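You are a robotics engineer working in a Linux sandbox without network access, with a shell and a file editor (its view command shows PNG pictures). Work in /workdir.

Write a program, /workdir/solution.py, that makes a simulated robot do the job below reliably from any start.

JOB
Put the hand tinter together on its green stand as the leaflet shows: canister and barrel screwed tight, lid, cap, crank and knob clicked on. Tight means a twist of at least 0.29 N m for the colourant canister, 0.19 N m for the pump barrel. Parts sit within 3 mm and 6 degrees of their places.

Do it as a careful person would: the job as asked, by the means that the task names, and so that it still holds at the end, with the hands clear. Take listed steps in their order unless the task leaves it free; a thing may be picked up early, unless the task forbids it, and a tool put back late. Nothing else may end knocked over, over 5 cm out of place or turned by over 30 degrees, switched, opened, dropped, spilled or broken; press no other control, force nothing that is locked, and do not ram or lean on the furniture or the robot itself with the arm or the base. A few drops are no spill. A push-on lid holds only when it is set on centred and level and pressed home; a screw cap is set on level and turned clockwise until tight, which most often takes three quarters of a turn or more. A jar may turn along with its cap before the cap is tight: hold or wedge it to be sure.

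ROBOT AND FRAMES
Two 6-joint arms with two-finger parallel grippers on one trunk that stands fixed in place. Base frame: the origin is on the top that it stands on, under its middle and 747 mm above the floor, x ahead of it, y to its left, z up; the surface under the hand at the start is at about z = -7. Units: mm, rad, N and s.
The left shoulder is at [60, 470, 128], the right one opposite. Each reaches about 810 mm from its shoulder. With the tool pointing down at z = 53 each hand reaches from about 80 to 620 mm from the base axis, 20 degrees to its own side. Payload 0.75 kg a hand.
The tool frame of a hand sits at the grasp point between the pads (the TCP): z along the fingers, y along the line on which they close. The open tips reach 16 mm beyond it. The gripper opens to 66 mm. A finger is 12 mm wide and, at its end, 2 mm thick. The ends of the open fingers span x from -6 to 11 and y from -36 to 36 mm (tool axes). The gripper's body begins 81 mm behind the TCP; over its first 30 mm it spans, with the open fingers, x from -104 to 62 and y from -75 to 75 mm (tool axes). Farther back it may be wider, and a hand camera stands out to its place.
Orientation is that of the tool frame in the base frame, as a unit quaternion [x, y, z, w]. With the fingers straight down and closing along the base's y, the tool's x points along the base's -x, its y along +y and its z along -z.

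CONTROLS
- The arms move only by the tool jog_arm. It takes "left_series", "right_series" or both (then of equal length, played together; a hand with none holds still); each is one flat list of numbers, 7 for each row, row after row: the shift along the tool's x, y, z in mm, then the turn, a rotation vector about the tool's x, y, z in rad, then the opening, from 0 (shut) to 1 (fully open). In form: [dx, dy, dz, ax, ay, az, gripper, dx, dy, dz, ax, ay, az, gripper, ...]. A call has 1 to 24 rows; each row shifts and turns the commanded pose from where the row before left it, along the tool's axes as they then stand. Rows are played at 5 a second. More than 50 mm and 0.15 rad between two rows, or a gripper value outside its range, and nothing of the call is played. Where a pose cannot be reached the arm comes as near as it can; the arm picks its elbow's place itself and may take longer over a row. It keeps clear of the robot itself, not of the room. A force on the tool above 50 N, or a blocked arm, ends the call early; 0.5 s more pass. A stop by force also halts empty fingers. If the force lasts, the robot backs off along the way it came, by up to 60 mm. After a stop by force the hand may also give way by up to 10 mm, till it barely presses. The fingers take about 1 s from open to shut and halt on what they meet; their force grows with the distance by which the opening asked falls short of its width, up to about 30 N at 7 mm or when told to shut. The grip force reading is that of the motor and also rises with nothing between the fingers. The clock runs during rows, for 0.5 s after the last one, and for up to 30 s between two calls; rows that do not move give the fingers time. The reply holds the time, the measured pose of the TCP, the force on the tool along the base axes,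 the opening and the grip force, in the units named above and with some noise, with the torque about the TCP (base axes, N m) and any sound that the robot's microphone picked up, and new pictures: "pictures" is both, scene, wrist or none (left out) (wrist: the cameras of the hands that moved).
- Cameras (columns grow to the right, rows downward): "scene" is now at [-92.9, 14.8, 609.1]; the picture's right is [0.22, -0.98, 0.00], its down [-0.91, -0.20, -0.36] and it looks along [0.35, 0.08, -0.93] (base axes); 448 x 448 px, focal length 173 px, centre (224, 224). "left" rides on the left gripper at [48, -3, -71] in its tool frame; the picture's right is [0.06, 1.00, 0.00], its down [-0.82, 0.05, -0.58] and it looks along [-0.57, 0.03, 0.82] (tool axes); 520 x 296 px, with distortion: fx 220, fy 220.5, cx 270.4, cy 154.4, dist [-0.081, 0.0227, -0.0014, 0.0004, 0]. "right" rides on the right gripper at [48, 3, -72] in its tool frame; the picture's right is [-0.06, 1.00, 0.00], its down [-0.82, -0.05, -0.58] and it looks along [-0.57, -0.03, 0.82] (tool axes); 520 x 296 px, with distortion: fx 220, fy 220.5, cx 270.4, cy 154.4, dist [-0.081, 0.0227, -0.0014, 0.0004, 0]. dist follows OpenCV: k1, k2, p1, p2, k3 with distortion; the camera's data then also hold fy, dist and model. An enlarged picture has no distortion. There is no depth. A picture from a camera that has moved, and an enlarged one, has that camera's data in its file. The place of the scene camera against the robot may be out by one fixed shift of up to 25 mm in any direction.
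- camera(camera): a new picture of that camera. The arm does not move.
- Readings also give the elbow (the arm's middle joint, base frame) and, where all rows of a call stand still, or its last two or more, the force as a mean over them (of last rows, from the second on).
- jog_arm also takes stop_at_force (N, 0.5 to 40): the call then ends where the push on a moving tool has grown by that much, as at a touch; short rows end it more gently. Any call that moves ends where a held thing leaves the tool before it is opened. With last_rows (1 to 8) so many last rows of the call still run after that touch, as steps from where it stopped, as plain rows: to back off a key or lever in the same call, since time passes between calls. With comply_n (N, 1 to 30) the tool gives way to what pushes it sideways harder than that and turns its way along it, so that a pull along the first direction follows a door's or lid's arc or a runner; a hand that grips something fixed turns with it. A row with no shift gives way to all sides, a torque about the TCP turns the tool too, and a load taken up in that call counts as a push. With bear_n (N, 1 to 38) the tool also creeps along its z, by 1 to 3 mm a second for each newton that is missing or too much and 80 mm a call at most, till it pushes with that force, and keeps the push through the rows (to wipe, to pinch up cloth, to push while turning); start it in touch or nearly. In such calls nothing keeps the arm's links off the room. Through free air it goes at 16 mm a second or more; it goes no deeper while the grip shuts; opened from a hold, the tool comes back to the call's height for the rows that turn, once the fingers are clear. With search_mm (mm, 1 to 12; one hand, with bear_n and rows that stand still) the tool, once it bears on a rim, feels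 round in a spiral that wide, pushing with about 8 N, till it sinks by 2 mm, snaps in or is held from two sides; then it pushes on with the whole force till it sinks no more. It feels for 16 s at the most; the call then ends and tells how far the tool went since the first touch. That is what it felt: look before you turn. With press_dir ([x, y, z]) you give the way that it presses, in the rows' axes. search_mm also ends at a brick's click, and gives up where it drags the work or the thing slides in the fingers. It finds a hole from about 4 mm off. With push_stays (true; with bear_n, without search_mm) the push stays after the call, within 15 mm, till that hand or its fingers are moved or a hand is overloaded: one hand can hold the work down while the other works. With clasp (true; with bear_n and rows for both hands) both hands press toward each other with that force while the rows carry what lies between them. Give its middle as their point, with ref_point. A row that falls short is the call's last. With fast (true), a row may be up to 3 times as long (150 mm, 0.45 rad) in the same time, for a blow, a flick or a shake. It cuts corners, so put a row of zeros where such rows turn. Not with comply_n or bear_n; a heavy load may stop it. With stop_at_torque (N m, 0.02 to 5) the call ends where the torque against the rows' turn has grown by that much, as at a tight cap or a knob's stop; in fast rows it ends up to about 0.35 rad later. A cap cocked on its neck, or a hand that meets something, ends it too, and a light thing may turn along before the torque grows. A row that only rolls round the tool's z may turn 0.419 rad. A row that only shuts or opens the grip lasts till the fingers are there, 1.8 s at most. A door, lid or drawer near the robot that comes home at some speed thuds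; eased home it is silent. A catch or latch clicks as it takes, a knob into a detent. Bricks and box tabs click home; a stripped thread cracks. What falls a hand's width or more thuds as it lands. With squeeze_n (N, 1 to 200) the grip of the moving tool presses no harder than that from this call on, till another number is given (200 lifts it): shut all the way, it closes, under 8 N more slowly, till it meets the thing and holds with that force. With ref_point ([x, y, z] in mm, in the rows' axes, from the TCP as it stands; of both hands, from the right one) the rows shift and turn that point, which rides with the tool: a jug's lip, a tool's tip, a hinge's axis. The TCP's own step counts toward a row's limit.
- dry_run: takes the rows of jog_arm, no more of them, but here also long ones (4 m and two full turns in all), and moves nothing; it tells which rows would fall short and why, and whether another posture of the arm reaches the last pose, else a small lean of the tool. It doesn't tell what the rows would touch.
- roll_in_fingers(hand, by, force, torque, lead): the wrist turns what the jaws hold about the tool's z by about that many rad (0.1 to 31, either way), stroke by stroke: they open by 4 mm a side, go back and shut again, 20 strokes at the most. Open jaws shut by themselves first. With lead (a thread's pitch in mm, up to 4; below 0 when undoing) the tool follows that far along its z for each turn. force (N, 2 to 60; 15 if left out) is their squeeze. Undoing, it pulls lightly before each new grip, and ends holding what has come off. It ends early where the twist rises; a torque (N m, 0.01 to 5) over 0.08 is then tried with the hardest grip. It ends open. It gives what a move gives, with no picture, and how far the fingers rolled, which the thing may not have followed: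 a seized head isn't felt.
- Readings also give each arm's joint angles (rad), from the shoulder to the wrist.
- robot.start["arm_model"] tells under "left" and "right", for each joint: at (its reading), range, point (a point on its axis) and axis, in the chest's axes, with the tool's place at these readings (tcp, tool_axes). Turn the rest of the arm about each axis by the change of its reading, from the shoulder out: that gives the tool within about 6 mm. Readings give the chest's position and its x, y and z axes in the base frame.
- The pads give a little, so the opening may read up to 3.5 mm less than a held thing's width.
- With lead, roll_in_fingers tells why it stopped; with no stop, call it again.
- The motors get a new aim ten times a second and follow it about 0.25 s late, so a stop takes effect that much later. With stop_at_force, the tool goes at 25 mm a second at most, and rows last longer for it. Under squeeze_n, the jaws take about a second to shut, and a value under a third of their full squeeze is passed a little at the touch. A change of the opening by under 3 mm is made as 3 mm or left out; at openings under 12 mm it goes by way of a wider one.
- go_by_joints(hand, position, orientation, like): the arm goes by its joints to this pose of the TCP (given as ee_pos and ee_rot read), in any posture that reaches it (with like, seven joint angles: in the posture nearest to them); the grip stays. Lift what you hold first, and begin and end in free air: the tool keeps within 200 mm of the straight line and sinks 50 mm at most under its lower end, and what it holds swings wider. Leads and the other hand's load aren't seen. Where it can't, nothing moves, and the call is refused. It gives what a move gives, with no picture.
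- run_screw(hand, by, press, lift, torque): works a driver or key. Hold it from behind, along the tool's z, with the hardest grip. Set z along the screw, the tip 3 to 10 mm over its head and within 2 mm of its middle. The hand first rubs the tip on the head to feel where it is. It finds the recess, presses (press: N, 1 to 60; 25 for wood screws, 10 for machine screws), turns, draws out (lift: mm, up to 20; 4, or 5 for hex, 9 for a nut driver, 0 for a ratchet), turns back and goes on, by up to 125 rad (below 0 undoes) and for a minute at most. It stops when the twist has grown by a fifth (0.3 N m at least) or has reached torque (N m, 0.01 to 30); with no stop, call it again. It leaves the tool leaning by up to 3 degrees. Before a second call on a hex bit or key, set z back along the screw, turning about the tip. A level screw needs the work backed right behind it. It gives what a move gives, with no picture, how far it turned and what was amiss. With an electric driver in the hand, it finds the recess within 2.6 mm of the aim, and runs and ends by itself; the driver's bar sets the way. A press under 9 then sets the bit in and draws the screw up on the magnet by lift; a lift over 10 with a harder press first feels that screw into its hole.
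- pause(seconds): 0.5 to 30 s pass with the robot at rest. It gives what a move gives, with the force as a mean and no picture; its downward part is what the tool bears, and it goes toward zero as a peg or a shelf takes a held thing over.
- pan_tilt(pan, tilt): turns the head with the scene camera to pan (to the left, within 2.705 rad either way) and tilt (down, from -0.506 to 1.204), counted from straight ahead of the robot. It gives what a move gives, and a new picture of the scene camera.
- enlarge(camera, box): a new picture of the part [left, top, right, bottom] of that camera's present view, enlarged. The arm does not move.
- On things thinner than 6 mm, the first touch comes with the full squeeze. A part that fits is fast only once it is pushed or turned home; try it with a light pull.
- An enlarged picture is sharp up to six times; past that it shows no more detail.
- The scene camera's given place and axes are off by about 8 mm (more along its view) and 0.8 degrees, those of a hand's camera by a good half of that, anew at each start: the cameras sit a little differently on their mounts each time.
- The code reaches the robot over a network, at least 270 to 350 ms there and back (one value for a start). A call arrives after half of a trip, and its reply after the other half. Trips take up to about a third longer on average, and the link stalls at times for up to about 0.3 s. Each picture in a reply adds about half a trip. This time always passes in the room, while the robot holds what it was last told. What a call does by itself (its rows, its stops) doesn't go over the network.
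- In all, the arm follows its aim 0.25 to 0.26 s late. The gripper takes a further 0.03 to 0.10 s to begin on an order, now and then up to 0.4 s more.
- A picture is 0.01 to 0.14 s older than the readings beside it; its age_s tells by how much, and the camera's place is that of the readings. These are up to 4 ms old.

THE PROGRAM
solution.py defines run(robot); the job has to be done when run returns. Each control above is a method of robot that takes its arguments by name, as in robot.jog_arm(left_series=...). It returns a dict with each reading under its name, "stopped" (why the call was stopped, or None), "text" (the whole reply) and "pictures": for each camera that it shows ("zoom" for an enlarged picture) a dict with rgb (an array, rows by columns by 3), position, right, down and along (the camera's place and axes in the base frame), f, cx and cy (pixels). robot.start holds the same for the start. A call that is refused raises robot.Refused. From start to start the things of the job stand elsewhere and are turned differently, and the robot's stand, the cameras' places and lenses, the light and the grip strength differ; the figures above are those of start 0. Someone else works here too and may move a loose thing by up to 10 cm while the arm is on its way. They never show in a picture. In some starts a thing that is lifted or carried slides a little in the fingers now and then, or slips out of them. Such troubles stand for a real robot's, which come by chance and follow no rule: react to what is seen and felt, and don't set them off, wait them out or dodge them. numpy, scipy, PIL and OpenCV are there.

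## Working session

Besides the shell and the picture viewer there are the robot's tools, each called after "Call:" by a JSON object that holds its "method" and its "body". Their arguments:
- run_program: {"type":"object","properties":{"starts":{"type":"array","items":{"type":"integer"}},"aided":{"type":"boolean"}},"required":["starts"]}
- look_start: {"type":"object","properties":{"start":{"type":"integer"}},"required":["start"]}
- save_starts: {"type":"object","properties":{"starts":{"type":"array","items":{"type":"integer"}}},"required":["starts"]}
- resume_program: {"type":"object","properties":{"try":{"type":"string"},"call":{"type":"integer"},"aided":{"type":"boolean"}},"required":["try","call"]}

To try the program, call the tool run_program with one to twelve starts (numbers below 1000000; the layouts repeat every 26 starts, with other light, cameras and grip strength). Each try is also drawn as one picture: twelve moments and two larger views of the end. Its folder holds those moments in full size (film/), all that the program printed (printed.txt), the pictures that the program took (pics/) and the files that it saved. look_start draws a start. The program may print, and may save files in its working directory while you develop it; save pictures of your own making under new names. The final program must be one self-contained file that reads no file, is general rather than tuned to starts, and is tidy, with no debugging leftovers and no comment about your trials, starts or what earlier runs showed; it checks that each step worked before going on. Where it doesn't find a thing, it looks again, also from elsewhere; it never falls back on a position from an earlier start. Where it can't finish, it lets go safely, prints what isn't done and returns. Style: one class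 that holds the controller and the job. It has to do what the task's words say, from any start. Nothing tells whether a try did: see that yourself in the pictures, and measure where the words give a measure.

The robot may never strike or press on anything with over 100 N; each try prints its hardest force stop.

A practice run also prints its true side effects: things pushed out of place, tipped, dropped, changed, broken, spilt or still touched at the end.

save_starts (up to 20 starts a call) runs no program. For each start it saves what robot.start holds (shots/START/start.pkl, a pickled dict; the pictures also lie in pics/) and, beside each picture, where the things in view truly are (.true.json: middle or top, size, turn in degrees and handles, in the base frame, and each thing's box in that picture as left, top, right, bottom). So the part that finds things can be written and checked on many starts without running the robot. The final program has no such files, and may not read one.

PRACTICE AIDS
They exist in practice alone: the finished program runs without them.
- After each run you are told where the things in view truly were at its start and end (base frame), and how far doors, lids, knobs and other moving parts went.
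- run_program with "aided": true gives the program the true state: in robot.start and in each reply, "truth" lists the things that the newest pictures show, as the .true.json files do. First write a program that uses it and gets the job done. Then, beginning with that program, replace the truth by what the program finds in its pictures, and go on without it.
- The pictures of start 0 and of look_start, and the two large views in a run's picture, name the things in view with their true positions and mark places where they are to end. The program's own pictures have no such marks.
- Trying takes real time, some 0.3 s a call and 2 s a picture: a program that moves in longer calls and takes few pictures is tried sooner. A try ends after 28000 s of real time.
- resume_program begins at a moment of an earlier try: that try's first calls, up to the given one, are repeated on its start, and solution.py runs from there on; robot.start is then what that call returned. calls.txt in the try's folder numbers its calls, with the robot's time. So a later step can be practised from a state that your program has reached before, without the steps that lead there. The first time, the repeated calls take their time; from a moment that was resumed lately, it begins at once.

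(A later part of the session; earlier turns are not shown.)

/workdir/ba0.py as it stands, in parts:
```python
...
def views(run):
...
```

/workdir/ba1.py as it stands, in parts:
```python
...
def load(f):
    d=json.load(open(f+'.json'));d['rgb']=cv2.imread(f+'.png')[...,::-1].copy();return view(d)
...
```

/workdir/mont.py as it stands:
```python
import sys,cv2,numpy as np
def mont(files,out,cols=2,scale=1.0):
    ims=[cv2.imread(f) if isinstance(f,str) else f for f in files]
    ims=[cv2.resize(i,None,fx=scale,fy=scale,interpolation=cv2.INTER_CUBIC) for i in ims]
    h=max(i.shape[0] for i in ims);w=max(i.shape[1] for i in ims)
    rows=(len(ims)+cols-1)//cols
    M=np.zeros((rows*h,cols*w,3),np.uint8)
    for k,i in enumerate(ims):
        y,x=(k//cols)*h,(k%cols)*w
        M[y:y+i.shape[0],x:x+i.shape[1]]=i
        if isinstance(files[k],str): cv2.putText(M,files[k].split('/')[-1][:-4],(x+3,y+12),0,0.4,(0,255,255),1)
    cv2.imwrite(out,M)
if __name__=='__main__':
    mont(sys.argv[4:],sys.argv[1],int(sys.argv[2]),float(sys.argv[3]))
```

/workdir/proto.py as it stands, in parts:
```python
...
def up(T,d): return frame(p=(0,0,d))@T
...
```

Call:
{"method": "run_program", "body": {"starts": [1,2,3,4,5,6,7,8,9,10,11,12], "aided": true}}

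```text
start 1: the program ran to its end; ended at 108 s after 77 calls; force stops 0; side effects: tinter plunger is still touched; picture: runs/016_start1/film.png
truly, at the start (base frame, mm): canister seal middle [215.0, -12.0, -1.0], turned -115.0 degrees; stirring paddle middle [278.0, -32.0, 55.0], turned -92.0 degrees; pump valve middle [213.0, -148.0, 7.0], turned -30.0 degrees; pump plunger middle [276.0, -97.0, 52.0], turned -92.0 degrees; dose collar middle [87.0, -14.0, 2.0], turned -140.0 degrees; colourant canister middle [29.0, 147.0, 23.0], turned 32.0 degrees; canister lid middle [317.0, 224.0, 3.0], turned -56.0 degrees; stirring crank middle [284.0, 417.0, 4.0], turned -166.0 degrees; pump barrel middle [201.0, -214.0, 12.0], turned -28.0 degrees; barrel cap middle [4.0, -204.0, 3.0], turned -88.0 degrees; plunger knob middle [240.0, 260.0, 8.0], turned 140.0 degrees; leaflet middle [566.0, 14.0, 128.0], turned -92.0 degrees; teal t-shirt middle [282.0, -428.0, 27.0], its own corners (two of the hem, then the upper outer ends) [[203.0, -430.0, -4.0], [275.0, -423.0, -4.0], [327.0, -528.0, -4.0], [230.0, -349.0, -4.0]], the middle of its top edge [365.0, -453.0, 0.0], 20% lying open
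truly, at the end (base frame, mm): canister seal middle [215.0, -12.0, -1.0], turned -115.0 degrees; stirring paddle middle [278.0, -32.0, 55.0], turned -92.0 degrees; pump valve middle [213.0, -148.0, 7.0], turned -30.0 degrees; pump plunger middle [275.0, -92.0, 53.0], turned -96.0 degrees; dose collar middle [87.0, -14.0, 2.0], turned -140.0 degrees; colourant canister middle [29.0, 147.0, 23.0], turned 32.0 degrees; canister lid middle [317.0, 224.0, 3.0], turned -56.0 degrees; stirring crank middle [284.0, 417.0, 4.0], turned -166.0 degrees; pump barrel middle [201.0, -214.0, 12.0], turned -28.0 degrees; barrel cap middle [4.0, -204.0, 3.0], turned -88.0 degrees; plunger knob middle [240.0, 260.0, 8.0], turned 140.0 degrees; leaflet middle [566.0, 14.0, 128.0], turned -92.0 degrees; teal t-shirt middle [282.0, -428.0, 27.0], its own corners (two of the hem, then the upper outer ends) [[203.0, -430.0, -4.0], [275.0, -423.0, -4.0], [327.0, -528.0, -4.0], [230.0, -349.0, -4.0]], the middle of its top edge [365.0, -453.0, 0.0], 20% lying open
stand [190.4 138.6  45. ]
REFUSED go_by_joints it found no way there; nothing moved
right 40 45 it found no way there; nothing moved

start 2: the program ran to its end; ended at 115 s after 83 calls; force stops 0; side effects: none; picture: runs/016_start2/film.png
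truly, at the start (base frame, mm): canister seal middle [50.0, 167.0, -1.0], turned -43.0 degrees; stirring paddle middle [311.0, -15.0, 56.0], turned -85.0 degrees; pump valve middle [311.0, 130.0, 7.0], turned -164.0 degrees; pump plunger middle [316.0, -80.0, 52.0], turned -85.0 degrees; dose collar middle [209.0, -8.0, 2.0], turned 0.0 degrees; colourant canister middle [389.0, 286.0, 23.0], turned 170.0 degrees; canister lid middle [93.0, 336.0, 4.0], turned 68.0 degrees; stirring crank middle [206.0, 360.0, 4.0], turned -82.0 degrees; pump barrel middle [410.0, -138.0, 12.0], turned 117.0 degrees; barrel cap middle [264.0, 286.0, 4.0], turned 163.0 degrees; plunger knob middle [133.0, 15.0, 8.0], turned 133.0 degrees; teal t-shirt middle [362.0, -408.0, 27.0], its own corners (two of the hem, then the upper outer ends) [[283.0, -419.0, -3.0], [354.0, -404.0, -3.0], [419.0, -502.0, -4.0], [301.0, -336.0, -4.0]], the middle of its top edge [447.0, -423.0, 0.0], 20% lying open; leaflet middle [614.0, -597.0, 128.0], turned -85.0 degrees; leaflet middle [596.0, 115.0, 128.0], turned -87.0 degrees
truly, at the end (base frame, mm): canister seal middle [50.0, 167.0, -1.0], turned -43.0 degrees; stirring paddle middle [311.0, -15.0, 56.0], turned -85.0 degrees; pump valve middle [311.0, 130.0, 7.0], turned -164.0 degrees; pump plunger middle [316.0, -80.0, 52.0], turned -85.0 degrees; dose collar middle [209.0, -8.0, 2.0], turned 0.0 degrees; colourant canister middle [389.0, 286.0, 23.0], turned 170.0 degrees; canister lid middle [93.0, 336.0, 4.0], turned 68.0 degrees; stirring crank middle [206.0, 360.0, 4.0], turned -82.0 degrees; pump barrel middle [410.0, -138.0, 12.0], turned 117.0 degrees; barrel cap middle [264.0, 286.0, 4.0], turned 163.0 degrees; plunger knob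 middle [133.0, 15.0, 8.0], turned 133.0 degrees; teal t-shirt middle [362.0, -408.0, 27.0], its own corners (two of the hem, then the upper outer ends) [[283.0, -419.0, -3.0], [354.0, -404.0, -3.0], [419.0, -502.0, -4.0], [301.0, -336.0, -4.0]], the middle of its top edge [447.0, -423.0, 0.0], 20% lying open
stand [194.8 136.1  45. ]
REFUSED go_by_joints it found no way there; nothing moved
right 40 45 it found no way there; nothing moved

start 3: the program ran to its end; ended at 111 s after 76 calls; force stops 0; side effects: none; picture: runs/016_start3/film.png
truly, at the start (base frame, mm): canister seal middle [360.0, 109.0, 0.0], turned -55.0 degrees; stirring paddle middle [327.0, -46.0, 56.0], turned -93.0 degrees; pump plunger middle [324.0, -111.0, 53.0], turned -93.0 degrees; dose collar middle [68.0, 46.0, 3.0], turned 13.0 degrees; colourant canister middle [204.0, 269.0, 24.0], turned -118.0 degrees; canister lid middle [376.0, 211.0, 4.0], turned -134.0 degrees; stirring crank middle [93.0, 152.0, 5.0], turned 17.0 degrees; pump barrel middle [43.0, -145.0, 13.0], turned -52.0 degrees; barrel cap middle [407.0, -24.0, 4.0], turned 159.0 degrees; plunger knob middle [411.0, -151.0, 9.0], turned -59.0 degrees; leaflet middle [593.0, 105.0, 128.0], turned -81.0 degrees; teal t-shirt middle [327.0, -442.0, 28.0], its own corners (two of the hem, then the upper outer ends) [[248.0, -443.0, -3.0], [320.0, -437.0, -3.0], [372.0, -542.0, -3.0], [276.0, -363.0, -3.0]], the middle of its top edge [410.0, -468.0, 1.0], 20% lying open
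truly, at the end (base frame, mm): canister seal middle [360.0, 109.0, 0.0], turned -55.0 degrees; stirring paddle middle [327.0, -46.0, 56.0], turned -93.0 degrees; pump valve middle [140.0, 94.0, 8.0], turned -151.0 degrees; pump plunger middle [324.0, -111.0, 53.0], turned -93.0 degrees; dose collar middle [68.0, 46.0, 3.0], turned 13.0 degrees; colourant canister middle [204.0, 269.0, 24.0], turned -118.0 degrees; canister lid middle [376.0, 211.0, 4.0], turned -134.0 degrees; stirring crank middle [93.0, 152.0, 5.0], turned 17.0 degrees; pump barrel middle [43.0, -145.0, 13.0], turned -52.0 degrees; barrel cap middle [407.0, -24.0, 4.0], turned 159.0 degrees; plunger knob middle [411.0, -151.0, 9.0], turned -59.0 degrees
stand [218.7 103.9  45. ]
right 75 65 no ik [ 165.7 -102.3   96.5]

start 4: the program ran to its end; ended at 112 s after 81 calls; force stops 0; side effects: none; picture: runs/016_start4/film.png
truly, at the start (base frame, mm): canister seal middle [16.0, 180.0, -1.0], turned 164.0 degrees; stirring paddle middle [300.0, 12.0, 56.0], turned -76.0 degrees; pump valve middle [279.0, 130.0, 7.0], turned 98.0 degrees; pump plunger middle [315.0, -51.0, 52.0], turned -76.0 degrees; dose collar middle [81.0, 157.0, 2.0], turned -14.0 degrees; colourant canister middle [233.0, 297.0, 23.0], turned 21.0 degrees; canister lid middle [308.0, 210.0, 4.0], turned 30.0 degrees; stirring crank middle [226.0, 392.0, 4.0], turned -62.0 degrees; pump barrel middle [104.0, -248.0, 12.0], turned 127.0 degrees; barrel cap middle [400.0, 43.0, 4.0], turned 92.0 degrees; plunger knob middle [409.0, -59.0, 8.0], turned 167.0 degrees; leaflet middle [552.0, 177.0, 128.0], turned -75.0 degrees; teal t-shirt middle [412.0, -368.0, 27.0], its own corners (two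 of the hem, then the upper outer ends) [[336.0, -391.0, -3.0], [404.0, -365.0, -3.0], [483.0, -451.0, -4.0], [340.0, -306.0, -4.0]], the middle of its top edge [498.0, -369.0, 0.0], 20% lying open
truly, at the end (base frame, mm): canister seal middle [16.0, 180.0, -1.0], turned 164.0 degrees; stirring paddle middle [300.0, 12.0, 56.0], turned -76.0 degrees; pump valve middle [279.0, 130.0, 7.0], turned 98.0 degrees; pump plunger middle [315.0, -51.0, 52.0], turned -76.0 degrees; dose collar middle [81.0, 157.0, 2.0], turned -14.0 degrees; colourant canister middle [233.0, 297.0, 23.0], turned 21.0 degrees; canister lid middle [308.0, 210.0, 4.0], turned 30.0 degrees; stirring crank middle [226.0, 392.0, 4.0], turned -62.0 degrees; pump barrel middle [104.0, -248.0, 12.0], turned 127.0 degrees; barrel cap middle [400.0, 43.0, 4.0], turned 92.0 degrees; plunger knob middle [409.0, -59.0, 8.0], turned 167.0 degrees; teal t-shirt middle [412.0, -368.0, 27.0], its own corners (two of the hem, then the upper outer ends) [[336.0, -391.0, -3.0], [404.0, -365.0, -3.0], [483.0, -451.0, -4.0], [340.0, -306.0, -4.0]], the middle of its top edge [498.0, -369.0, 0.0], 20% lying open
stand [158.1 140.4  45. ]
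REFUSED go_by_joints it found no way there; nothing moved
right 70 50 it found no way there; nothing moved
REFUSED go_by_joints it found no way there; nothing moved
right 40 45 it found no way there; nothing moved

start 5: the program ran to its end; ended at 115 s after 80 calls; force stops 0; side effects: none; picture: runs/016_start5/film.png
truly, at the start (base frame, mm): canister seal middle [146.0, 361.0, 1.0], turned -84.0 degrees; stirring paddle middle [312.0, 16.0, 57.0], turned -76.0 degrees; pump plunger middle [328.0, -47.0, 54.0], turned -76.0 degrees; dose collar middle [424.0, -175.0, 4.0], turned 47.0 degrees; colourant canister middle [275.0, 461.0, 25.0], turned 55.0 degrees; canister lid middle [315.0, 144.0, 5.0], turned -112.0 degrees; stirring crank middle [290.0, 334.0, 6.0], turned -104.0 degrees; pump barrel middle [441.0, 24.0, 14.0], turned -118.0 degrees; barrel cap middle [19.0, 163.0, 5.0], turned -18.0 degrees; plunger knob middle [223.0, -12.0, 10.0], turned 92.0 degrees; leaflet middle [523.0, 342.0, 129.0], turned -80.0 degrees; teal t-shirt middle [427.0, -362.0, 29.0], its own corners (two of the hem, then the upper outer ends) [[352.0, -387.0, -2.0], [419.0, -360.0, -2.0], [499.0, -446.0, -2.0], [355.0, -302.0, -2.0]], the middle of its top edge [514.0, -364.0, 2.0], 20% lying open
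truly, at the end (base frame, mm): canister seal middle [146.0, 361.0, 1.0], turned -84.0 degrees; stirring paddle middle [312.0, 16.0, 57.0], turned -76.0 degrees; pump valve middle [52.0, 72.0, 9.0], turned -5.0 degrees; pump plunger middle [328.0, -47.0, 54.0], turned -76.0 degrees; dose collar middle [424.0, -175.0, 4.0], turned 47.0 degrees; colourant canister middle [275.0, 461.0, 25.0], turned 55.0 degrees; canister lid middle [315.0, 144.0, 5.0], turned -112.0 degrees; stirring crank middle [290.0, 334.0, 6.0], turned -104.0 degrees; pump barrel middle [441.0, 24.0, 14.0], turned -118.0 degrees; barrel cap middle [19.0, 163.0, 5.0], turned -18.0 degrees; plunger knob middle [223.0, -12.0, 10.0], turned 92.0 degrees; leaflet middle [523.0, 342.0, 129.0], turned -80.0 degrees
stand [154.5 145.7  45. ]
REFUSED go_by_joints it found no way there; nothing moved
right 40 45 it found no way there; nothing moved

start 6: the program crashed; ended at 8 s after 9 calls; force stops 0; side effects: none; picture: runs/016_start6/film.png
truly, at the start (base frame, mm): canister seal middle [378.0, 391.0, -6.0], turned -45.0 degrees; stirring paddle middle [334.0, 81.0, 51.0], turned -105.0 degrees; pump plunger middle [317.0, 18.0, 47.0], turned -105.0 degrees; dose collar middle [163.0, 30.0, -3.0], turned 167.0 degrees; colourant canister middle [406.0, 257.0, 18.0], turned -68.0 degrees; canister lid middle [363.0, 517.0, -1.0], turned -118.0 degrees; stirring crank middle [221.0, 451.0, -1.0], turned -8.0 degrees; pump barrel middle [96.0, 130.0, 7.0], turned -86.0 degrees; barrel cap middle [223.0, 333.0, -1.0], turned 132.0 degrees; plunger knob middle [382.0, 158.0, 3.0], turned -139.0 degrees; leaflet middle [427.0, -568.0, 123.0], turned -105.0 degrees; teal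 t-shirt middle [252.0, -307.0, 22.0], its own corners (two of the hem, then the upper outer ends) [[174.0, -291.0, -8.0], [246.0, -301.0, -9.0], [275.0, -414.0, -9.0], [218.0, -218.0, -9.0]], the middle of its top edge [327.0, -349.0, -5.0], 20% lying open
truly, at the end (base frame, mm): canister seal middle [378.0, 391.0, -6.0], turned -45.0 degrees; stirring paddle middle [334.0, 81.0, 51.0], turned -105.0 degrees; pump plunger middle [317.0, 18.0, 47.0], turned -105.0 degrees; dose collar middle [163.0, 30.0, -3.0], turned 167.0 degrees; colourant canister middle [406.0, 257.0, 18.0], turned -68.0 degrees; canister lid middle [363.0, 517.0, -1.0], turned -118.0 degrees; stirring crank middle [221.0, 451.0, -1.0], turned -8.0 degrees; pump barrel middle [96.0, 130.0, 7.0], turned -86.0 degrees; barrel cap middle [223.0, 333.0, -1.0], turned 132.0 degrees; plunger knob middle [382.0, 158.0, 3.0], turned -139.0 degrees; leaflet middle [427.0, -568.0, 123.0], turned -105.0 degrees; teal t-shirt middle [252.0, -307.0, 22.0], its own corners (two of the hem, then the upper outer ends) [[174.0, -291.0, -8.0], [246.0, -301.0, -9.0], [275.0, -414.0, -9.0], [218.0, -218.0, -9.0]], the middle of its top edge [327.0, -349.0, -5.0], 20% lying open
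stand [253.  249.4  45. ]
Traceback (most recent call last):
  File "solution.py", line 21, in run
    c=best[1];print('stand',c);lf=min(t['centre'][0] for n,k,r in s.r.log for t in r.get('truth',[]) if t['name']=='leaflet' and t['centre'][1]>-200)
                                  ~~~^^^^^^^^^^^^^^^^^^^^^^^^^^^^^^^^^^^^^^^^^^^^^^^^^^^^^^^^^^^^^^^^^^^^^^^^^^^^^^^^^^^^^^^^^^^^^^^^^^^^^^^^^^^^^^^^
ValueError: min() iterable argument is empty

start 7: the program crashed; ended at 9 s after 9 calls; force stops 0; side effects: none; picture: runs/016_start7/film.png
truly, at the start (base frame, mm): canister seal middle [280.0, 365.0, -3.0], turned 78.0 degrees; stirring paddle middle [362.0, 74.0, 53.0], turned -84.0 degrees; pump plunger middle [368.0, 9.0, 50.0], turned -84.0 degrees; dose collar middle [106.0, -116.0, 0.0], turned 92.0 degrees; colourant canister middle [266.0, 508.0, 21.0], turned 175.0 degrees; canister lid middle [42.0, 306.0, 1.0], turned 112.0 degrees; stirring crank middle [362.0, 276.0, 1.0], turned 140.0 degrees; pump barrel middle [226.0, 18.0, 10.0], turned -142.0 degrees; barrel cap middle [165.0, -81.0, 1.0], turned -136.0 degrees; plunger knob middle [427.0, 105.0, 6.0], turned 60.0 degrees; teal t-shirt middle [418.0, -318.0, 24.0], its own corners (two of the hem, then the upper outer ends) [[340.0, -330.0, -6.0], [411.0, -315.0, -6.0], [477.0, -411.0, -6.0], [356.0, -247.0, -6.0]], the middle of its top edge [504.0, -332.0, -2.0], 20% lying open; leaflet middle [673.0, -503.0, 125.0], turned -84.0 degrees
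truly, at the end (base frame, mm): canister seal middle [280.0, 365.0, -3.0], turned 78.0 degrees; stirring paddle middle [362.0, 74.0, 53.0], turned -84.0 degrees; pump plunger middle [368.0, 9.0, 50.0], turned -84.0 degrees; dose collar middle [106.0, -116.0, 0.0], turned 92.0 degrees; colourant canister middle [266.0, 508.0, 21.0], turned 175.0 degrees; canister lid middle [42.0, 306.0, 1.0], turned 112.0 degrees; stirring crank middle [362.0, 276.0, 1.0], turned 140.0 degrees; pump barrel middle [226.0, 18.0, 10.0], turned -142.0 degrees; barrel cap middle [165.0, -81.0, 1.0], turned -136.0 degrees; plunger knob middle [427.0, 105.0, 6.0], turned 60.0 degrees; teal t-shirt middle [418.0, -318.0, 24.0], its own corners (two of the hem, then the upper outer ends) [[340.0, -330.0, -6.0], [411.0, -315.0, -6.0], [477.0, -411.0, -6.0], [356.0, -247.0, -6.0]], the middle of its top edge [504.0, -332.0, -2.0], 20% lying open
stand [260.8 230.1  45. ]
Traceback (most recent call last):
  File "solution.py", line 21, in run
    c=best[1];print('stand',c);lf=min(t['centre'][0] for n,k,r in s.r.log for t in r.get('truth',[]) if t['name']=='leaflet' and t['centre'][1]>-200)
                                  ~~~^^^^^^^^^^^^^^^^^^^^^^^^^^^^^^^^^^^^^^^^^^^^^^^^^^^^^^^^^^^^^^^^^^^^^^^^^^^^^^^^^^^^^^^^^^^^^^^^^^^^^^^^^^^^^^^^
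ValueError: min() iterable argument is empty

start 8: the program ran to its end; ended at 114 s after 79 calls; force stops 0; side effects: none; picture: runs/016_start8/film.png
truly, at the start (base frame, mm): canister seal middle [123.0, 131.0, -4.0], turned 170.0 degrees; stirring paddle middle [339.0, -43.0, 52.0], turned -95.0 degrees; pump plunger middle [333.0, -108.0, 49.0], turned -95.0 degrees; dose collar middle [270.0, -232.0, -1.0], turned 83.0 degrees; colourant canister middle [62.0, 271.0, 20.0], turned 39.0 degrees; canister lid middle [304.0, 306.0, 0.0], turned 134.0 degrees; stirring crank middle [351.0, 93.0, 1.0], turned 53.0 degrees; pump barrel middle [122.0, -37.0, 9.0], turned -106.0 degrees; barrel cap middle [420.0, 148.0, 0.0], turned 25.0 degrees; plunger knob middle [373.0, 23.0, 5.0], turned 120.0 degrees; leaflet middle [601.0, 96.0, 124.0], turned -108.0 degrees; teal t-shirt middle [323.0, -439.0, 24.0], its own corners (two of the hem, then the upper outer ends) [[244.0, -437.0, -7.0], [316.0, -434.0, -7.0], [363.0, -541.0, -7.0], [275.0, -358.0, -7.0]], the middle of its top edge [404.0, -468.0, -3.0], 20% lying open
truly, at the end (base frame, mm): canister seal middle [123.0, 131.0, -4.0], turned 170.0 degrees; stirring paddle middle [339.0, -43.0, 52.0], turned -95.0 degrees; pump plunger middle [333.0, -108.0, 49.0], turned -95.0 degrees; colourant canister middle [62.0, 271.0, 20.0], turned 39.0 degrees; canister lid middle [304.0, 306.0, 0.0], turned 134.0 degrees; stirring crank middle [351.0, 93.0, 1.0], turned 53.0 degrees; pump barrel middle [122.0, -37.0, 9.0], turned -106.0 degrees; barrel cap middle [420.0, 148.0, 0.0], turned 25.0 degrees; plunger knob middle [373.0, 23.0, 5.0], turned 120.0 degrees; teal t-shirt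 middle [323.0, -439.0, 24.0], its own corners (two of the hem, then the upper outer ends) [[244.0, -437.0, -7.0], [316.0, -434.0, -7.0], [363.0, -541.0, -7.0], [275.0, -358.0, -7.0]], the middle of its top edge [404.0, -468.0, -3.0], 20% lying open; leaflet middle [601.0, 96.0, 124.0], turned -108.0 degrees
stand [262.  127.3  45. ]

start 9: the program crashed; ended at 9 s after 9 calls; force stops 0; side effects: none; picture: runs/016_start9/film.png
truly, at the start (base frame, mm): canister seal middle [367.0, 266.0, -5.0], turned 7.0 degrees; stirring paddle middle [352.0, -5.0, 52.0], turned -92.0 degrees; pump valve middle [404.0, 202.0, 3.0], turned 74.0 degrees; pump plunger middle [350.0, -70.0, 48.0], turned -92.0 degrees; dose collar middle [76.0, -70.0, -2.0], turned -143.0 degrees; colourant canister middle [107.0, 180.0, 19.0], turned 91.0 degrees; canister lid middle [142.0, 308.0, 0.0], turned -145.0 degrees; stirring crank middle [348.0, 159.0, 0.0], turned -154.0 degrees; pump barrel middle [438.0, -118.0, 8.0], turned 105.0 degrees; barrel cap middle [257.0, -195.0, 0.0], turned 94.0 degrees; plunger knob middle [422.0, 47.0, 4.0], turned -147.0 degrees; teal t-shirt middle [359.0, -401.0, 23.0], its own corners (two of the hem, then the upper outer ends) [[279.0, -404.0, -7.0], [352.0, -397.0, -8.0], [405.0, -501.0, -8.0], [306.0, -323.0, -8.0]], the middle of its top edge [442.0, -426.0, -4.0], 20% lying open; leaflet middle [588.0, -617.0, 124.0], turned -92.0 degrees
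truly, at the end (base frame, mm): canister seal middle [367.0, 266.0, -5.0], turned 7.0 degrees; stirring paddle middle [352.0, -5.0, 52.0], turned -92.0 degrees; pump valve middle [404.0, 202.0, 3.0], turned 74.0 degrees; pump plunger middle [350.0, -70.0, 48.0], turned -92.0 degrees; dose collar middle [76.0, -70.0, -2.0], turned -143.0 degrees; colourant canister middle [107.0, 180.0, 19.0], turned 91.0 degrees; canister lid middle [142.0, 308.0, 0.0], turned -145.0 degrees; stirring crank middle [348.0, 159.0, 0.0], turned -154.0 degrees; pump barrel middle [438.0, -118.0, 8.0], turned 105.0 degrees; barrel cap middle [257.0, -195.0, 0.0], turned 94.0 degrees; plunger knob middle [422.0, 47.0, 4.0], turned -147.0 degrees; teal t-shirt middle [359.0, -401.0, 23.0], its own corners (two of the hem, then the upper outer ends) [[279.0, -404.0, -7.0], [352.0, -397.0, -8.0], [405.0, -501.0, -8.0], [306.0, -323.0, -8.0]], the middle of its top edge [442.0, -426.0, -4.0], 20% lying open; leaflet middle [588.0, -617.0, 124.0], turned -92.0 degrees
stand [243.8 139.8  45. ]
Traceback (most recent call last):
  File "solution.py", line 21, in run
    c=best[1];print('stand',c);lf=min(t['centre'][0] for n,k,r in s.r.log for t in r.get('truth',[]) if t['name']=='leaflet' and t['centre'][1]>-200)
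                                  ~~~^^^^^^^^^^^^^^^^^^^^^^^^^^^^^^^^^^^^^^^^^^^^^^^^^^^^^^^^^^^^^^^^^^^^^^^^^^^^^^^^^^^^^^^^^^^^^^^^^^^^^^^^^^^^^^^^
ValueError: min() iterable argument is empty

start 10: the program ran to its end; ended at 126 s after 82 calls; force stops 0; side effects: none; picture: runs/016_start10/film.png
truly, at the start (base frame, mm): canister seal middle [157.0, 67.0, -3.0], turned 17.0 degrees; stirring paddle middle [371.0, -5.0, 54.0], turned -91.0 degrees; pump valve middle [514.0, -37.0, 5.0], turned -67.0 degrees; pump plunger middle [370.0, -70.0, 50.0], turned -91.0 degrees; dose collar middle [466.0, 7.0, 0.0], turned -105.0 degrees; colourant canister middle [313.0, 314.0, 21.0], turned 137.0 degrees; canister lid middle [430.0, 250.0, 2.0], turned -5.0 degrees; stirring crank middle [382.0, 493.0, 2.0], turned 146.0 degrees; pump barrel middle [96.0, -25.0, 10.0], turned -114.0 degrees; barrel cap middle [144.0, 232.0, 2.0], turned -7.0 degrees; plunger knob middle [236.0, -99.0, 6.0], turned -4.0 degrees; leaflet middle [637.0, 243.0, 126.0], turned -86.0 degrees; teal t-shirt middle [385.0, -401.0, 25.0], its own corners (two of the hem, then the upper outer ends) [[306.0, -404.0, -5.0], [378.0, -396.0, -6.0], [433.0, -499.0, -6.0], [331.0, -323.0, -6.0]], the middle of its top edge [468.0, -424.0, -2.0], 20% lying open
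truly, at the end (base frame, mm): canister seal middle [157.0, 67.0, -3.0], turned 17.0 degrees; stirring paddle middle [371.0, -5.0, 54.0], turned -91.0 degrees; pump valve middle [514.0, -37.0, 5.0], turned -67.0 degrees; pump plunger middle [370.0, -70.0, 50.0], turned -91.0 degrees; dose collar middle [466.0, 7.0, 0.0], turned -105.0 degrees; colourant canister middle [313.0, 314.0, 21.0], turned 137.0 degrees; canister lid middle [430.0, 250.0, 2.0], turned -5.0 degrees; stirring crank middle [382.0, 493.0, 2.0], turned 146.0 degrees; pump barrel middle [96.0, -25.0, 10.0], turned -114.0 degrees; barrel cap middle [144.0, 232.0, 2.0], turned -7.0 degrees; plunger knob middle [236.0, -99.0, 6.0], turned -4.0 degrees; teal t-shirt middle [385.0, -401.0, 25.0], its own corners (two of the hem, then the upper outer ends) [[306.0, -404.0, -5.0], [378.0, -396.0, -6.0], [433.0, -499.0, -6.0], [331.0, -323.0, -6.0]], the middle of its top edge [468.0, -424.0, -2.0], 20% lying open
stand [273.4 156.2  45. ]

start 11: the program ran to its end; ended at 121 s after 85 calls; force stops 0; side effects: none; picture: runs/016_start11/film.png
truly, at the start (base frame, mm): canister seal middle [398.0, 290.0, 3.0], turned 153.0 degrees; stirring paddle middle [363.0, -26.0, 59.0], turned -96.0 degrees; pump valve middle [373.0, 38.0, 11.0], turned 70.0 degrees; pump plunger middle [356.0, -91.0, 56.0], turned -96.0 degrees; dose collar middle [452.0, 141.0, 6.0], turned -110.0 degrees; colourant canister middle [181.0, 23.0, 27.0], turned 103.0 degrees; canister lid middle [340.0, 452.0, 7.0], turned 115.0 degrees; stirring crank middle [195.0, 375.0, 8.0], turned 119.0 degrees; pump barrel middle [251.0, -110.0, 16.0], turned -128.0 degrees; barrel cap middle [204.0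, 289.0, 7.0], turned -21.0 degrees; plunger knob middle [388.0, 172.0, 12.0], turned -139.0 degrees; leaflet middle [612.0, 58.0, 131.0], turned -102.0 degrees
truly, at the end (base frame, mm): canister seal middle [398.0, 290.0, 3.0], turned 153.0 degrees; stirring paddle middle [363.0, -26.0, 59.0], turned -96.0 degrees; pump valve middle [373.0, 38.0, 11.0], turned 70.0 degrees; pump plunger middle [356.0, -91.0, 56.0], turned -96.0 degrees; dose collar middle [452.0, 141.0, 6.0], turned -110.0 degrees; colourant canister middle [181.0, 23.0, 27.0], turned 103.0 degrees; canister lid middle [340.0, 452.0, 7.0], turned 115.0 degrees; stirring crank middle [195.0, 375.0, 8.0], turned 119.0 degrees; pump barrel middle [251.0, -110.0, 16.0], turned -128.0 degrees; barrel cap middle [204.0, 289.0, 7.0], turned -21.0 degrees; plunger knob middle [388.0, 172.0, 12.0], turned -139.0 degrees; teal t-shirt middle [338.0, -422.0, 31.0], its own corners (two of the hem, then the upper outer ends) [[259.0, -418.0, 0.0], [331.0, -417.0, 0.0], [376.0, -525.0, 0.0], [292.0, -339.0, 0.0]], the middle of its top edge [419.0, -453.0, 4.0], 20% lying open; leaflet middle [612.0, 58.0, 131.0], turned -102.0 degrees
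stand [267.  127.7  45. ]

start 12: the program ran to its end; ended at 118 s after 82 calls; force stops 0; side effects: none; picture: runs/016_start12/film.png
truly, at the start (base frame, mm): canister seal middle [101.0, 231.0, -2.0], turned 116.0 degrees; stirring paddle middle [372.0, 64.0, 55.0], turned -93.0 degrees; pump plunger middle [369.0, -1.0, 51.0], turned -93.0 degrees; dose collar middle [176.0, 178.0, 1.0], turned -146.0 degrees; colourant canister middle [441.0, 231.0, 22.0], turned -88.0 degrees; canister lid middle [153.0, 316.0, 3.0], turned -166.0 degrees; stirring crank middle [371.0, 392.0, 3.0], turned -26.0 degrees; pump barrel middle [377.0, -136.0, 12.0], turned 127.0 degrees; barrel cap middle [439.0, -59.0, 3.0], turned -3.0 degrees; plunger knob middle [256.0, -133.0, 7.0], turned -1.0 degrees; teal t-shirt middle [370.0, -332.0, 26.0], its own corners (two of the hem, then the upper outer ends) [[291.0, -333.0, -4.0], [363.0, -328.0, -4.0], [414.0, -433.0, -5.0], [319.0, -253.0, -5.0]], the middle of its top edge [453.0, -359.0, -1.0], 20% lying open; leaflet middle [595.0, -553.0, 127.0], turned -93.0 degrees; leaflet middle [619.0, 144.0, 127.0], turned -88.0 degrees
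truly, at the end (base frame, mm): canister seal middle [101.0, 231.0, -2.0], turned 116.0 degrees; stirring paddle middle [372.0, 64.0, 55.0], turned -93.0 degrees; pump plunger middle [369.0, -1.0, 51.0], turned -93.0 degrees; dose collar middle [176.0, 178.0, 1.0], turned -146.0 degrees; colourant canister middle [441.0, 231.0, 22.0], turned -88.0 degrees; canister lid middle [153.0, 316.0, 3.0], turned -166.0 degrees; stirring crank middle [371.0, 392.0, 3.0], turned -26.0 degrees; pump barrel middle [377.0, -136.0, 12.0], turned 127.0 degrees; barrel cap middle [439.0, -59.0, 3.0], turned -3.0 degrees; teal t-shirt middle [370.0, -332.0, 26.0], its own corners (two of the hem, then the upper outer ends) [[291.0, -333.0, -4.0], [363.0, -328.0, -4.0], [414.0, -433.0, -5.0], [319.0, -253.0, -5.0]], the middle of its top edge [453.0, -359.0, -1.0], 20% lying open; leaflet middle [619.0, 144.0, 127.0], turned -88.0 degrees
stand [288.9 216.8  45. ]
```

```bash
cd /workdir
mkdir -p parts; cat > parts/a_geometry.py <<'E'
"""Assemble the hand tinter on its stand, in the order of its leaflet.

Every thing is modelled as a few coloured convex solids. The same models serve
to find things in pictures, to measure them by their outlines, and to keep the
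hands clear of them. Units are mm, rad, N and s.
"""
from types import SimpleNamespace as Record

import cv2
import numpy as np
from numpy.linalg import inv, norm
from scipy.ndimage import gaussian_filter1d
from scipy.optimize import least_squares
from scipy.spatial import ConvexHull
from scipy.spatial.transform import Rotation

DEG = np.pi / 180
X, Y, Z = np.eye(3)


# ---------------------------------------------------------------- poses

def frame(rotation=np.eye(3), position=(0, 0, 0)):
    pose = np.eye(4)
    pose[:3, :3], pose[:3, 3] = rotation, position
    return pose


def shift(*position):
    return frame(position=position)


def turn(axis, angle):
    """The pose that turns about a unit axis through the origin."""
    x, y, z = axis
    k = np.array([[0, -z, y], [z, 0, -x], [-y, x, 0]])
    return frame(np.eye(3) + np.sin(angle) * k + (1 - np.cos(angle)) * k @ k)


def twist(vector):
    """The pose of six numbers: a shift and a rotation vector."""
    return frame(Rotation.from_rotvec(vector[3:]).as_matrix(), vector[:3])


def untwist(pose):
    return np.r_[pose[:3, 3], Rotation.from_matrix(pose[:3, :3]).as_rotvec()]


def apply(pose, points):
    return np.asarray(points) @ pose[:3, :3].T + pose[:3, 3]


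def unit(vector):
    return vector / np.maximum(norm(vector, axis=-1, keepdims=True), 1e-9)


def lean(pose):
    """The angle between a pose's z axis and straight up."""
    return np.arccos(np.clip(pose[2, 2], -1, 1))


def pointing(heading, tilt=0.0, roll=0.0):
    """A tool that points down, raised by tilt toward heading, then rolled."""
    return turn(Z, heading) @ turn(Y, np.pi - tilt) @ turn(Z, roll)


# ---------------------------------------------------------------- solids

def solid(colour, points):
    hull = ConvexHull(points)
    corners = hull.points[hull.vertices]
    middle = (corners.min(0) + corners.max(0)) / 2
    return Record(colour=colour, corners=corners, middle=middle,
                  radius=norm(corners - middle, axis=1).max(),
                  planes=np.unique(hull.equations.round(5), axis=0))


def turned(colour, *profile, x=0.0):
    """A solid of revolution from (radius, height) pairs."""
    angles = np.linspace(0, 2 * np.pi, 36, endpoint=False)
    return solid(colour, [(x + r * np.cos(a), r * np.sin(a), z)
                          for r, z in profile for a in angles])


def box(colour, xs, ys, zs):
    return solid(colour, [(x, y, z) for x in xs for y in ys for z in zs])


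def body(solids, pose):
    return Record(solids=solids, pose=pose)


def corners_of(solids):
    return np.vstack([s.corners for s in solids])


def middle_of(solids):
    corners = corners_of(solids)
    return (corners.min(0) + corners.max(0)) / 2


def cast(bodies, eye, rays, skip=None):
    """How far each ray runs to the first solid, and that solid's colour."""
    depth = np.full(len(rays), np.inf)
    colour = np.full(len(rays), '', object)
    for b in bodies:
        start, ways = apply(inv(b.pose), eye), rays @ b.pose[:3, :3]
        for s in b.solids:
            gap = s.middle - start
            near = np.flatnonzero(gap @ gap - (ways @ gap) ** 2 < s.radius ** 2)
            if s is skip or not len(near):
                continue
            slope = ways[near] @ s.planes[:, :3].T + 1e-12
            run = -(s.planes[:, :3] @ start + s.planes[:, 3]) / slope
            enter = np.where(slope < 0, run, -np.inf).max(1)
            leave = np.where(slope > 0, run, np.inf).min(1)
            first = (0 < enter) & (enter < leave) & (enter < depth[near])
            depth[near[first]], colour[near[first]] = enter[first], s.colour
    return depth, colour


def clearance(balls, bodies, enough=30.0):
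    """The least gap between balls (x, y, z, radius) and bodies."""
    least = enough
    for b in bodies:
        points = apply(inv(b.pose), balls[:, :3])
        for s in b.solids:
            near = norm(points - s.middle, axis=1) - balls[:, 3] < s.radius + least
            if near.any():
                gaps = (points[near] @ s.planes[:, :3].T + s.planes[:, 3]).max(1)
                least = min(least, (gaps - balls[near, 3]).min())
    return least

E
cat > parts/c_vision.py <<'E'

# ---------------------------------------------------------------- pictures

def given_pose(picture):
    """The camera's pose as the robot states it."""
    u, _, v = np.linalg.svd(np.array([picture[k] for k in ('right', 'down', 'along')]).T)
    return frame(u @ v, picture['position'])


def make_view(picture, pose):
    rgb = picture['rgb']
    return Record(rgb=rgb, tone=16 * np.sqrt(rgb.astype(np.float32) + 4), pose=pose, maps={},
                  f=picture['f'], centre=np.array([picture['cx'], picture['cy']]) - 0.5,
                  size=np.array(rgb.shape[1::-1]), hidden_by=[])


def project(view, points):
    p = apply(inv(view.pose), points)
    return p[..., :2] / np.maximum(p[..., 2:], 1.0) * view.f + view.centre


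def rays_of(view, pixels):
    return unit(np.c_[(pixels - view.centre) / view.f, np.ones(len(pixels))] @ view.pose[:3, :3].T)


def pixels_per_mm(view, point):
    return view.f / max(apply(inv(view.pose), point)[2], 20.0)


def in_picture(view, pixels, margin=3):
    return np.all((pixels > margin) & (pixels < view.size - 1 - margin), axis=-1)


def outline(view, thing, others, step=4.0):
    """Points of a body's outline that show in a view, with outward normals."""
    eye, bodies = view.pose[:3, 3], [thing, *others, *view.hidden_by]
    points, normals, total = [np.zeros((0, 3))], [np.zeros((0, 2))], 0
    for s in thing.solids:
        flat = project(view, apply(thing.pose, s.corners))
        ring = cv2.convexHull(flat.astype(np.float32), returnPoints=False)[:, 0]
        side = flat[np.roll(ring, -1)] - flat[ring]
        ends = np.r_[0, np.cumsum(norm(side, axis=1))]
        at = np.arange(step / 2, ends[-1], max(step, ends[-1] / 400))
        i = np.searchsorted(ends, at) - 1
        share = ((at - ends[i]) / (ends[i + 1] - ends[i]))[:, None]
        p = s.corners[ring[i]] * (1 - share) + s.corners[np.roll(ring, -1)[i]] * share
        n = unit(side[i, ::-1] * [1, -1])
        world = apply(thing.pose, p)
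        pixels, far = project(view, world), norm(world - eye, axis=1)
        beyond = rays_of(view, pixels + 2 * n)
        depth, colour = cast([thing], eye, beyond, skip=s)
        own = (colour != s.colour) & (depth > far - 1.5)
        total += own.sum()
        own &= in_picture(view, pixels)
        for way in (beyond, rays_of(view, pixels - 2 * n)):
            depth, colour = cast(bodies[1:], eye, way[own])
            own[own] = (colour != s.colour) & (depth > far[own] - 1.5)
        points.append(p[own])
        normals.append(n[own])
    points = np.vstack(points)
    return Record(points=points, normals=np.vstack(normals), shown=len(points) / max(total, 1))


def find_edges(view, pixels, normals, reach):
    """Along each normal: the offset to the likeliest edge, and its strength."""
    step = 0.5 if reach < 8 else 1.0
    offsets = np.arange(-reach - 3, reach + 3.01, step)
    profile = 0
    for aside in (-1.5, 0, 1.5):
        p = (pixels + aside * normals[:, ::-1] * [1, -1])[:, None] + normals[:, None] * offsets[:, None]
        profile = profile + cv2.remap(view.tone, p.astype(np.float32), None, cv2.INTER_LINEAR,
                                      borderMode=cv2.BORDER_REPLICATE) / 3
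    slope = norm(gaussian_filter1d(profile, 1 / step, axis=1, order=1), axis=2) / step
    inner, at = slope[:, 1:-1], offsets[1:-1]
    peaks = (inner > slope[:, :-2]) & (inner >= slope[:, 2:]) & (abs(at) <= reach)
    merit = peaks * np.sqrt(inner) * np.exp(-0.5 * (at / reach) ** 2)
    best = merit.argmax(1)
    a, b, c = (slope[np.arange(len(best)), best + k] for k in range(3))
    return at[best] + step * (a - c) / (2 * np.minimum(a - 2 * b + c, -1e-6)), b * peaks.any(1)


def nudged(pose, pivot, change):
    """A pose, shifted and turned about a point by six numbers in world axes."""
    return shift(*pivot) @ twist(change) @ shift(*-pivot) @ pose


def refine(views, thing, others, spread, reach):
    """Fit a body's outline to the edges in some views.

    spread is how far each of the six freedoms may be off, reach how far (mm)
    the edges may be from where the present pose puts them.
    """
    middle = middle_of(thing.solids)
    pivot, change, pose = apply(thing.pose, middle), np.zeros(6), thing.pose
    prior = np.diag(1 / np.square(spread))
    for share in (1, 0.7, 0.45, 0.25, 0.12, 0):
        matches = []
        for view in views:
            seen = outline(view, body(thing.solids, pose), others)
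            if len(seen.points) < 8:
                continue
            scale = pixels_per_mm(view, pivot)
            width = max(2.5, 0.5 * scale, share * reach * scale)
            pixels = project(view, apply(pose, seen.points))
            offset, strength = find_edges(view, pixels, seen.normals, width)
            matches.append(Record(view=view, **vars(seen), strength=strength, width=width, scale=scale,
                                  targets=pixels + offset[:, None] * seen.normals))
        if not matches:
            return Record(solids=thing.solids, pose=thing.pose, support=0.0, shown=0.0, strain=0.0, matches=[])
        for _ in range(3):
            stiffness, pull = prior.copy(), -prior @ change
            for m in matches:
                world = apply(pose, m.points)
                pixels = project(m.view, world)
                m.error = ((m.targets - pixels) * m.normals).sum(1)
                by_shift = np.stack([((project(m.view, world + 0.01 * a) - pixels) * m.normals).sum(1)
                                     for a in (X, Y, Z)], 1) / 0.01
                rate = np.c_[by_shift, np.cross(world - pivot - change[:3], by_shift)]
                m.weight = np.minimum(m.strength / 6, 1) / (1 + (m.error / (0.3 * m.width)) ** 2) ** 2
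                weight = m.weight * min(1, 40 / len(world)) / (0.25 * m.width) ** 2
                stiffness += rate.T @ (rate * weight[:, None])
                pull += rate.T @ (m.error * weight)
            change = change + np.linalg.solve(stiffness, pull)
            pose = nudged(thing.pose, pivot, change)
    agree = [np.clip(m.strength / 3 - 0.4, 0, 1) * np.exp(-(m.error / (0.45 * m.width)) ** 2) for m in matches]
    return Record(solids=thing.solids, pose=pose, support=np.concatenate(agree).mean(),
                  shown=max(m.shown for m in matches), strain=change @ prior @ change, matches=matches)

E
cat > parts/b_models.py <<'E'

# ---------------------------------------------------------------- the things

# The stand's frame: on the table under the middle of the top plate, x toward the pump.
CANISTER_X, PUMP_X, DECK = -40.0, 45.0, 70.0
STAND = [box('green', (-90, 90), (-50, 60), (0, 6)), box('green', (-70, -5), (-20, 30), (6, 58)),
         box('green', (-85, 85), (-40, 40), (58, DECK)),
         turned('brass', (9, DECK), (9, 90), (8, 91), x=CANISTER_X),
         turned('brass', (9, DECK), (9, 80), (8, 81), x=PUMP_X)]
LEAFLET = [solid('white', [(x, y, z) for x, z in ((0, 0), (2, 0), (75, 263), (73, 264)) for y in (-210, 210)])]

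SHAPES = {
    'seal': [turned('black', (18, 0), (19, 1), (19, 7), (18, 8))],
    'canister': [turned('grey', (27, 0), (28, 1), (28, 35)), turned('clear', (28, 35), (28, 105))],
    'paddle': [turned('white', (4.5, 0), (6, 1.5), (6, 103)), turned('steel', (4, 103), (4, 112), (3, 113)),
               box('white', (-21, 21), (-1.5, 1.5), (22, 40)), box('white', (-21, 21), (-1.5, 1.5), (48, 66))],
    'lid': [turned('red', (23, 0), (24.5, 1.5), (24.5, 7)), turned('red', (28, 7), (29, 8), (29, 16), (28, 17))],
    'crank': [turned('black', (11, 0), (11, 15), (9, 17)), box('black', (0, 41), (-6, 6), (0, 5)),
              turned('black', (4.5, 5), (6, 12), (6, 23), (4, 27), x=35)],
    'valve': [turned('brass', (3.5, 0), (5, 1.5), (5, 13)), turned('brass', (8, 13), (8, 22.5), (6.5, 24))],
    'barrel': [turned('grey', (17, 0), (18, 1), (18, 30)), turned('clear', (15, 30), (15, 95))],
    'plunger': [turned('white', (10.5, 0), (11.5, 1), (11.5, 14)), turned('steel', (6, 14), (6, 96)),
                turned('steel', (4, 96), (4, 105), (3, 106))],
    'cap': [turned('blue', (10, 0), (11.5, 1.5), (11.5, 7)), turned('blue', (16, 7), (17, 8), (17, 16), (16, 17))],
    'collar': [turned('yellow', (11, 0), (12, 1), (12, 13), (11, 14))],
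    'knob': [turned('red', (9, 0), (10, 1), (10, 12)), turned('red', (10, 12), (15, 15), (15, 23), (11, 26))],
}
E
cat > build.sh <<'E'
#!/bin/bash
cd /workdir; cat parts/[a-z]_*.py > sol.py; python3 -c "import sol"
E
chmod +x build.sh; ./build.sh
cat > vis.py <<'E'
import sys; sys.path.insert(0,'/workdir')
import pickle,glob,time
from sol import *
import dev
from mont import mont
np.set_printoptions(precision=2,suppress=True,linewidth=200)
def draw(v,things,k=2,others=True):
    im=cv2.resize(v.rgb[...,::-1],None,fx=k,fy=k,interpolation=cv2.INTER_CUBIC)
    for t in things:
        o=outline(v,t,[u for u in things if u is not t] if others else [],step=5 if k>1.2 else 7)
        for p in project(v,apply(t.pose,o.points)): cv2.circle(im,(int((p[0]+.5)*k*16-8),int((p[1]+.5)*k*16-8)),13,(255,255,0),-1,cv2.LINE_AA,4)
    return im
def zooms(run):
    L=pickle.load(open(glob.glob(f'/workdir/runs/{run}*/log.pkl')[0] if '_' not in run else f'/workdir/runs/{run}/log.pkl','rb'));out=[];last=L[0][2];tr={}
    for i,(n,k,r) in enumerate(L):
        if 'left_ee_pos' in r: last=r
        for t in r.get('truth',[]): tr[t['name']]=t
        if n=='enlarge' and 'pictures' in r: out.append(Record(i=i,cam=k['camera'],pic=r['pictures']['zoom'],rd=last,truth=dict(tr)))
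    return out
NAMES={'seal':'canister seal','canister':'colourant canister','paddle':'stirring paddle','lid':'canister lid','crank':'stirring crank','valve':'pump valve','barrel':'pump barrel','plunger':'pump plunger','cap':'barrel cap','collar':'dose collar','knob':'plunger knob'}
E
python3 - <<'E'
from vis import *
for r in('016_start5','016_start1'):
    Zs=zooms(r);print([(z.i,z.cam) for z in Zs])
Zs=zooms('016_start5');mont([z.pic['rgb'][...,::-1] for z in Zs[6:]],'/tmp/m1.png',4,.75)
E
```

```text
[(4, 'scene'), (5, 'scene'), (6, 'scene'), (7, 'scene'), (8, 'scene'), (9, 'scene'), (12, 'left'), (15, 'left'), (18, 'left'), (21, 'left'), (24, 'left'), (27, 'left'), (30, 'left'), (33, 'left'), (36, 'left'), (39, 'left'), (42, 'left'), (45, 'left'), (48, 'left'), (51, 'left'), (54, 'left'), (57, 'left'), (60, 'left'), (63, 'left'), (67, 'right'), (70, 'right'), (73, 'right'), (76, 'right'), (80, 'right')]
[(4, 'scene'), (5, 'scene'), (6, 'scene'), (7, 'scene'), (8, 'scene'), (9, 'scene'), (12, 'left'), (15, 'left'), (18, 'left'), (21, 'left'), (24, 'left'), (27, 'left'), (30, 'left'), (33, 'left'), (36, 'left'), (39, 'left'), (42, 'left'), (45, 'left'), (48, 'left'), (51, 'left'), (54, 'left'), (57, 'left'), (60, 'left'), (64, 'right'), (67, 'right'), (70, 'right'), (73, 'right'), (77, 'right')]
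```

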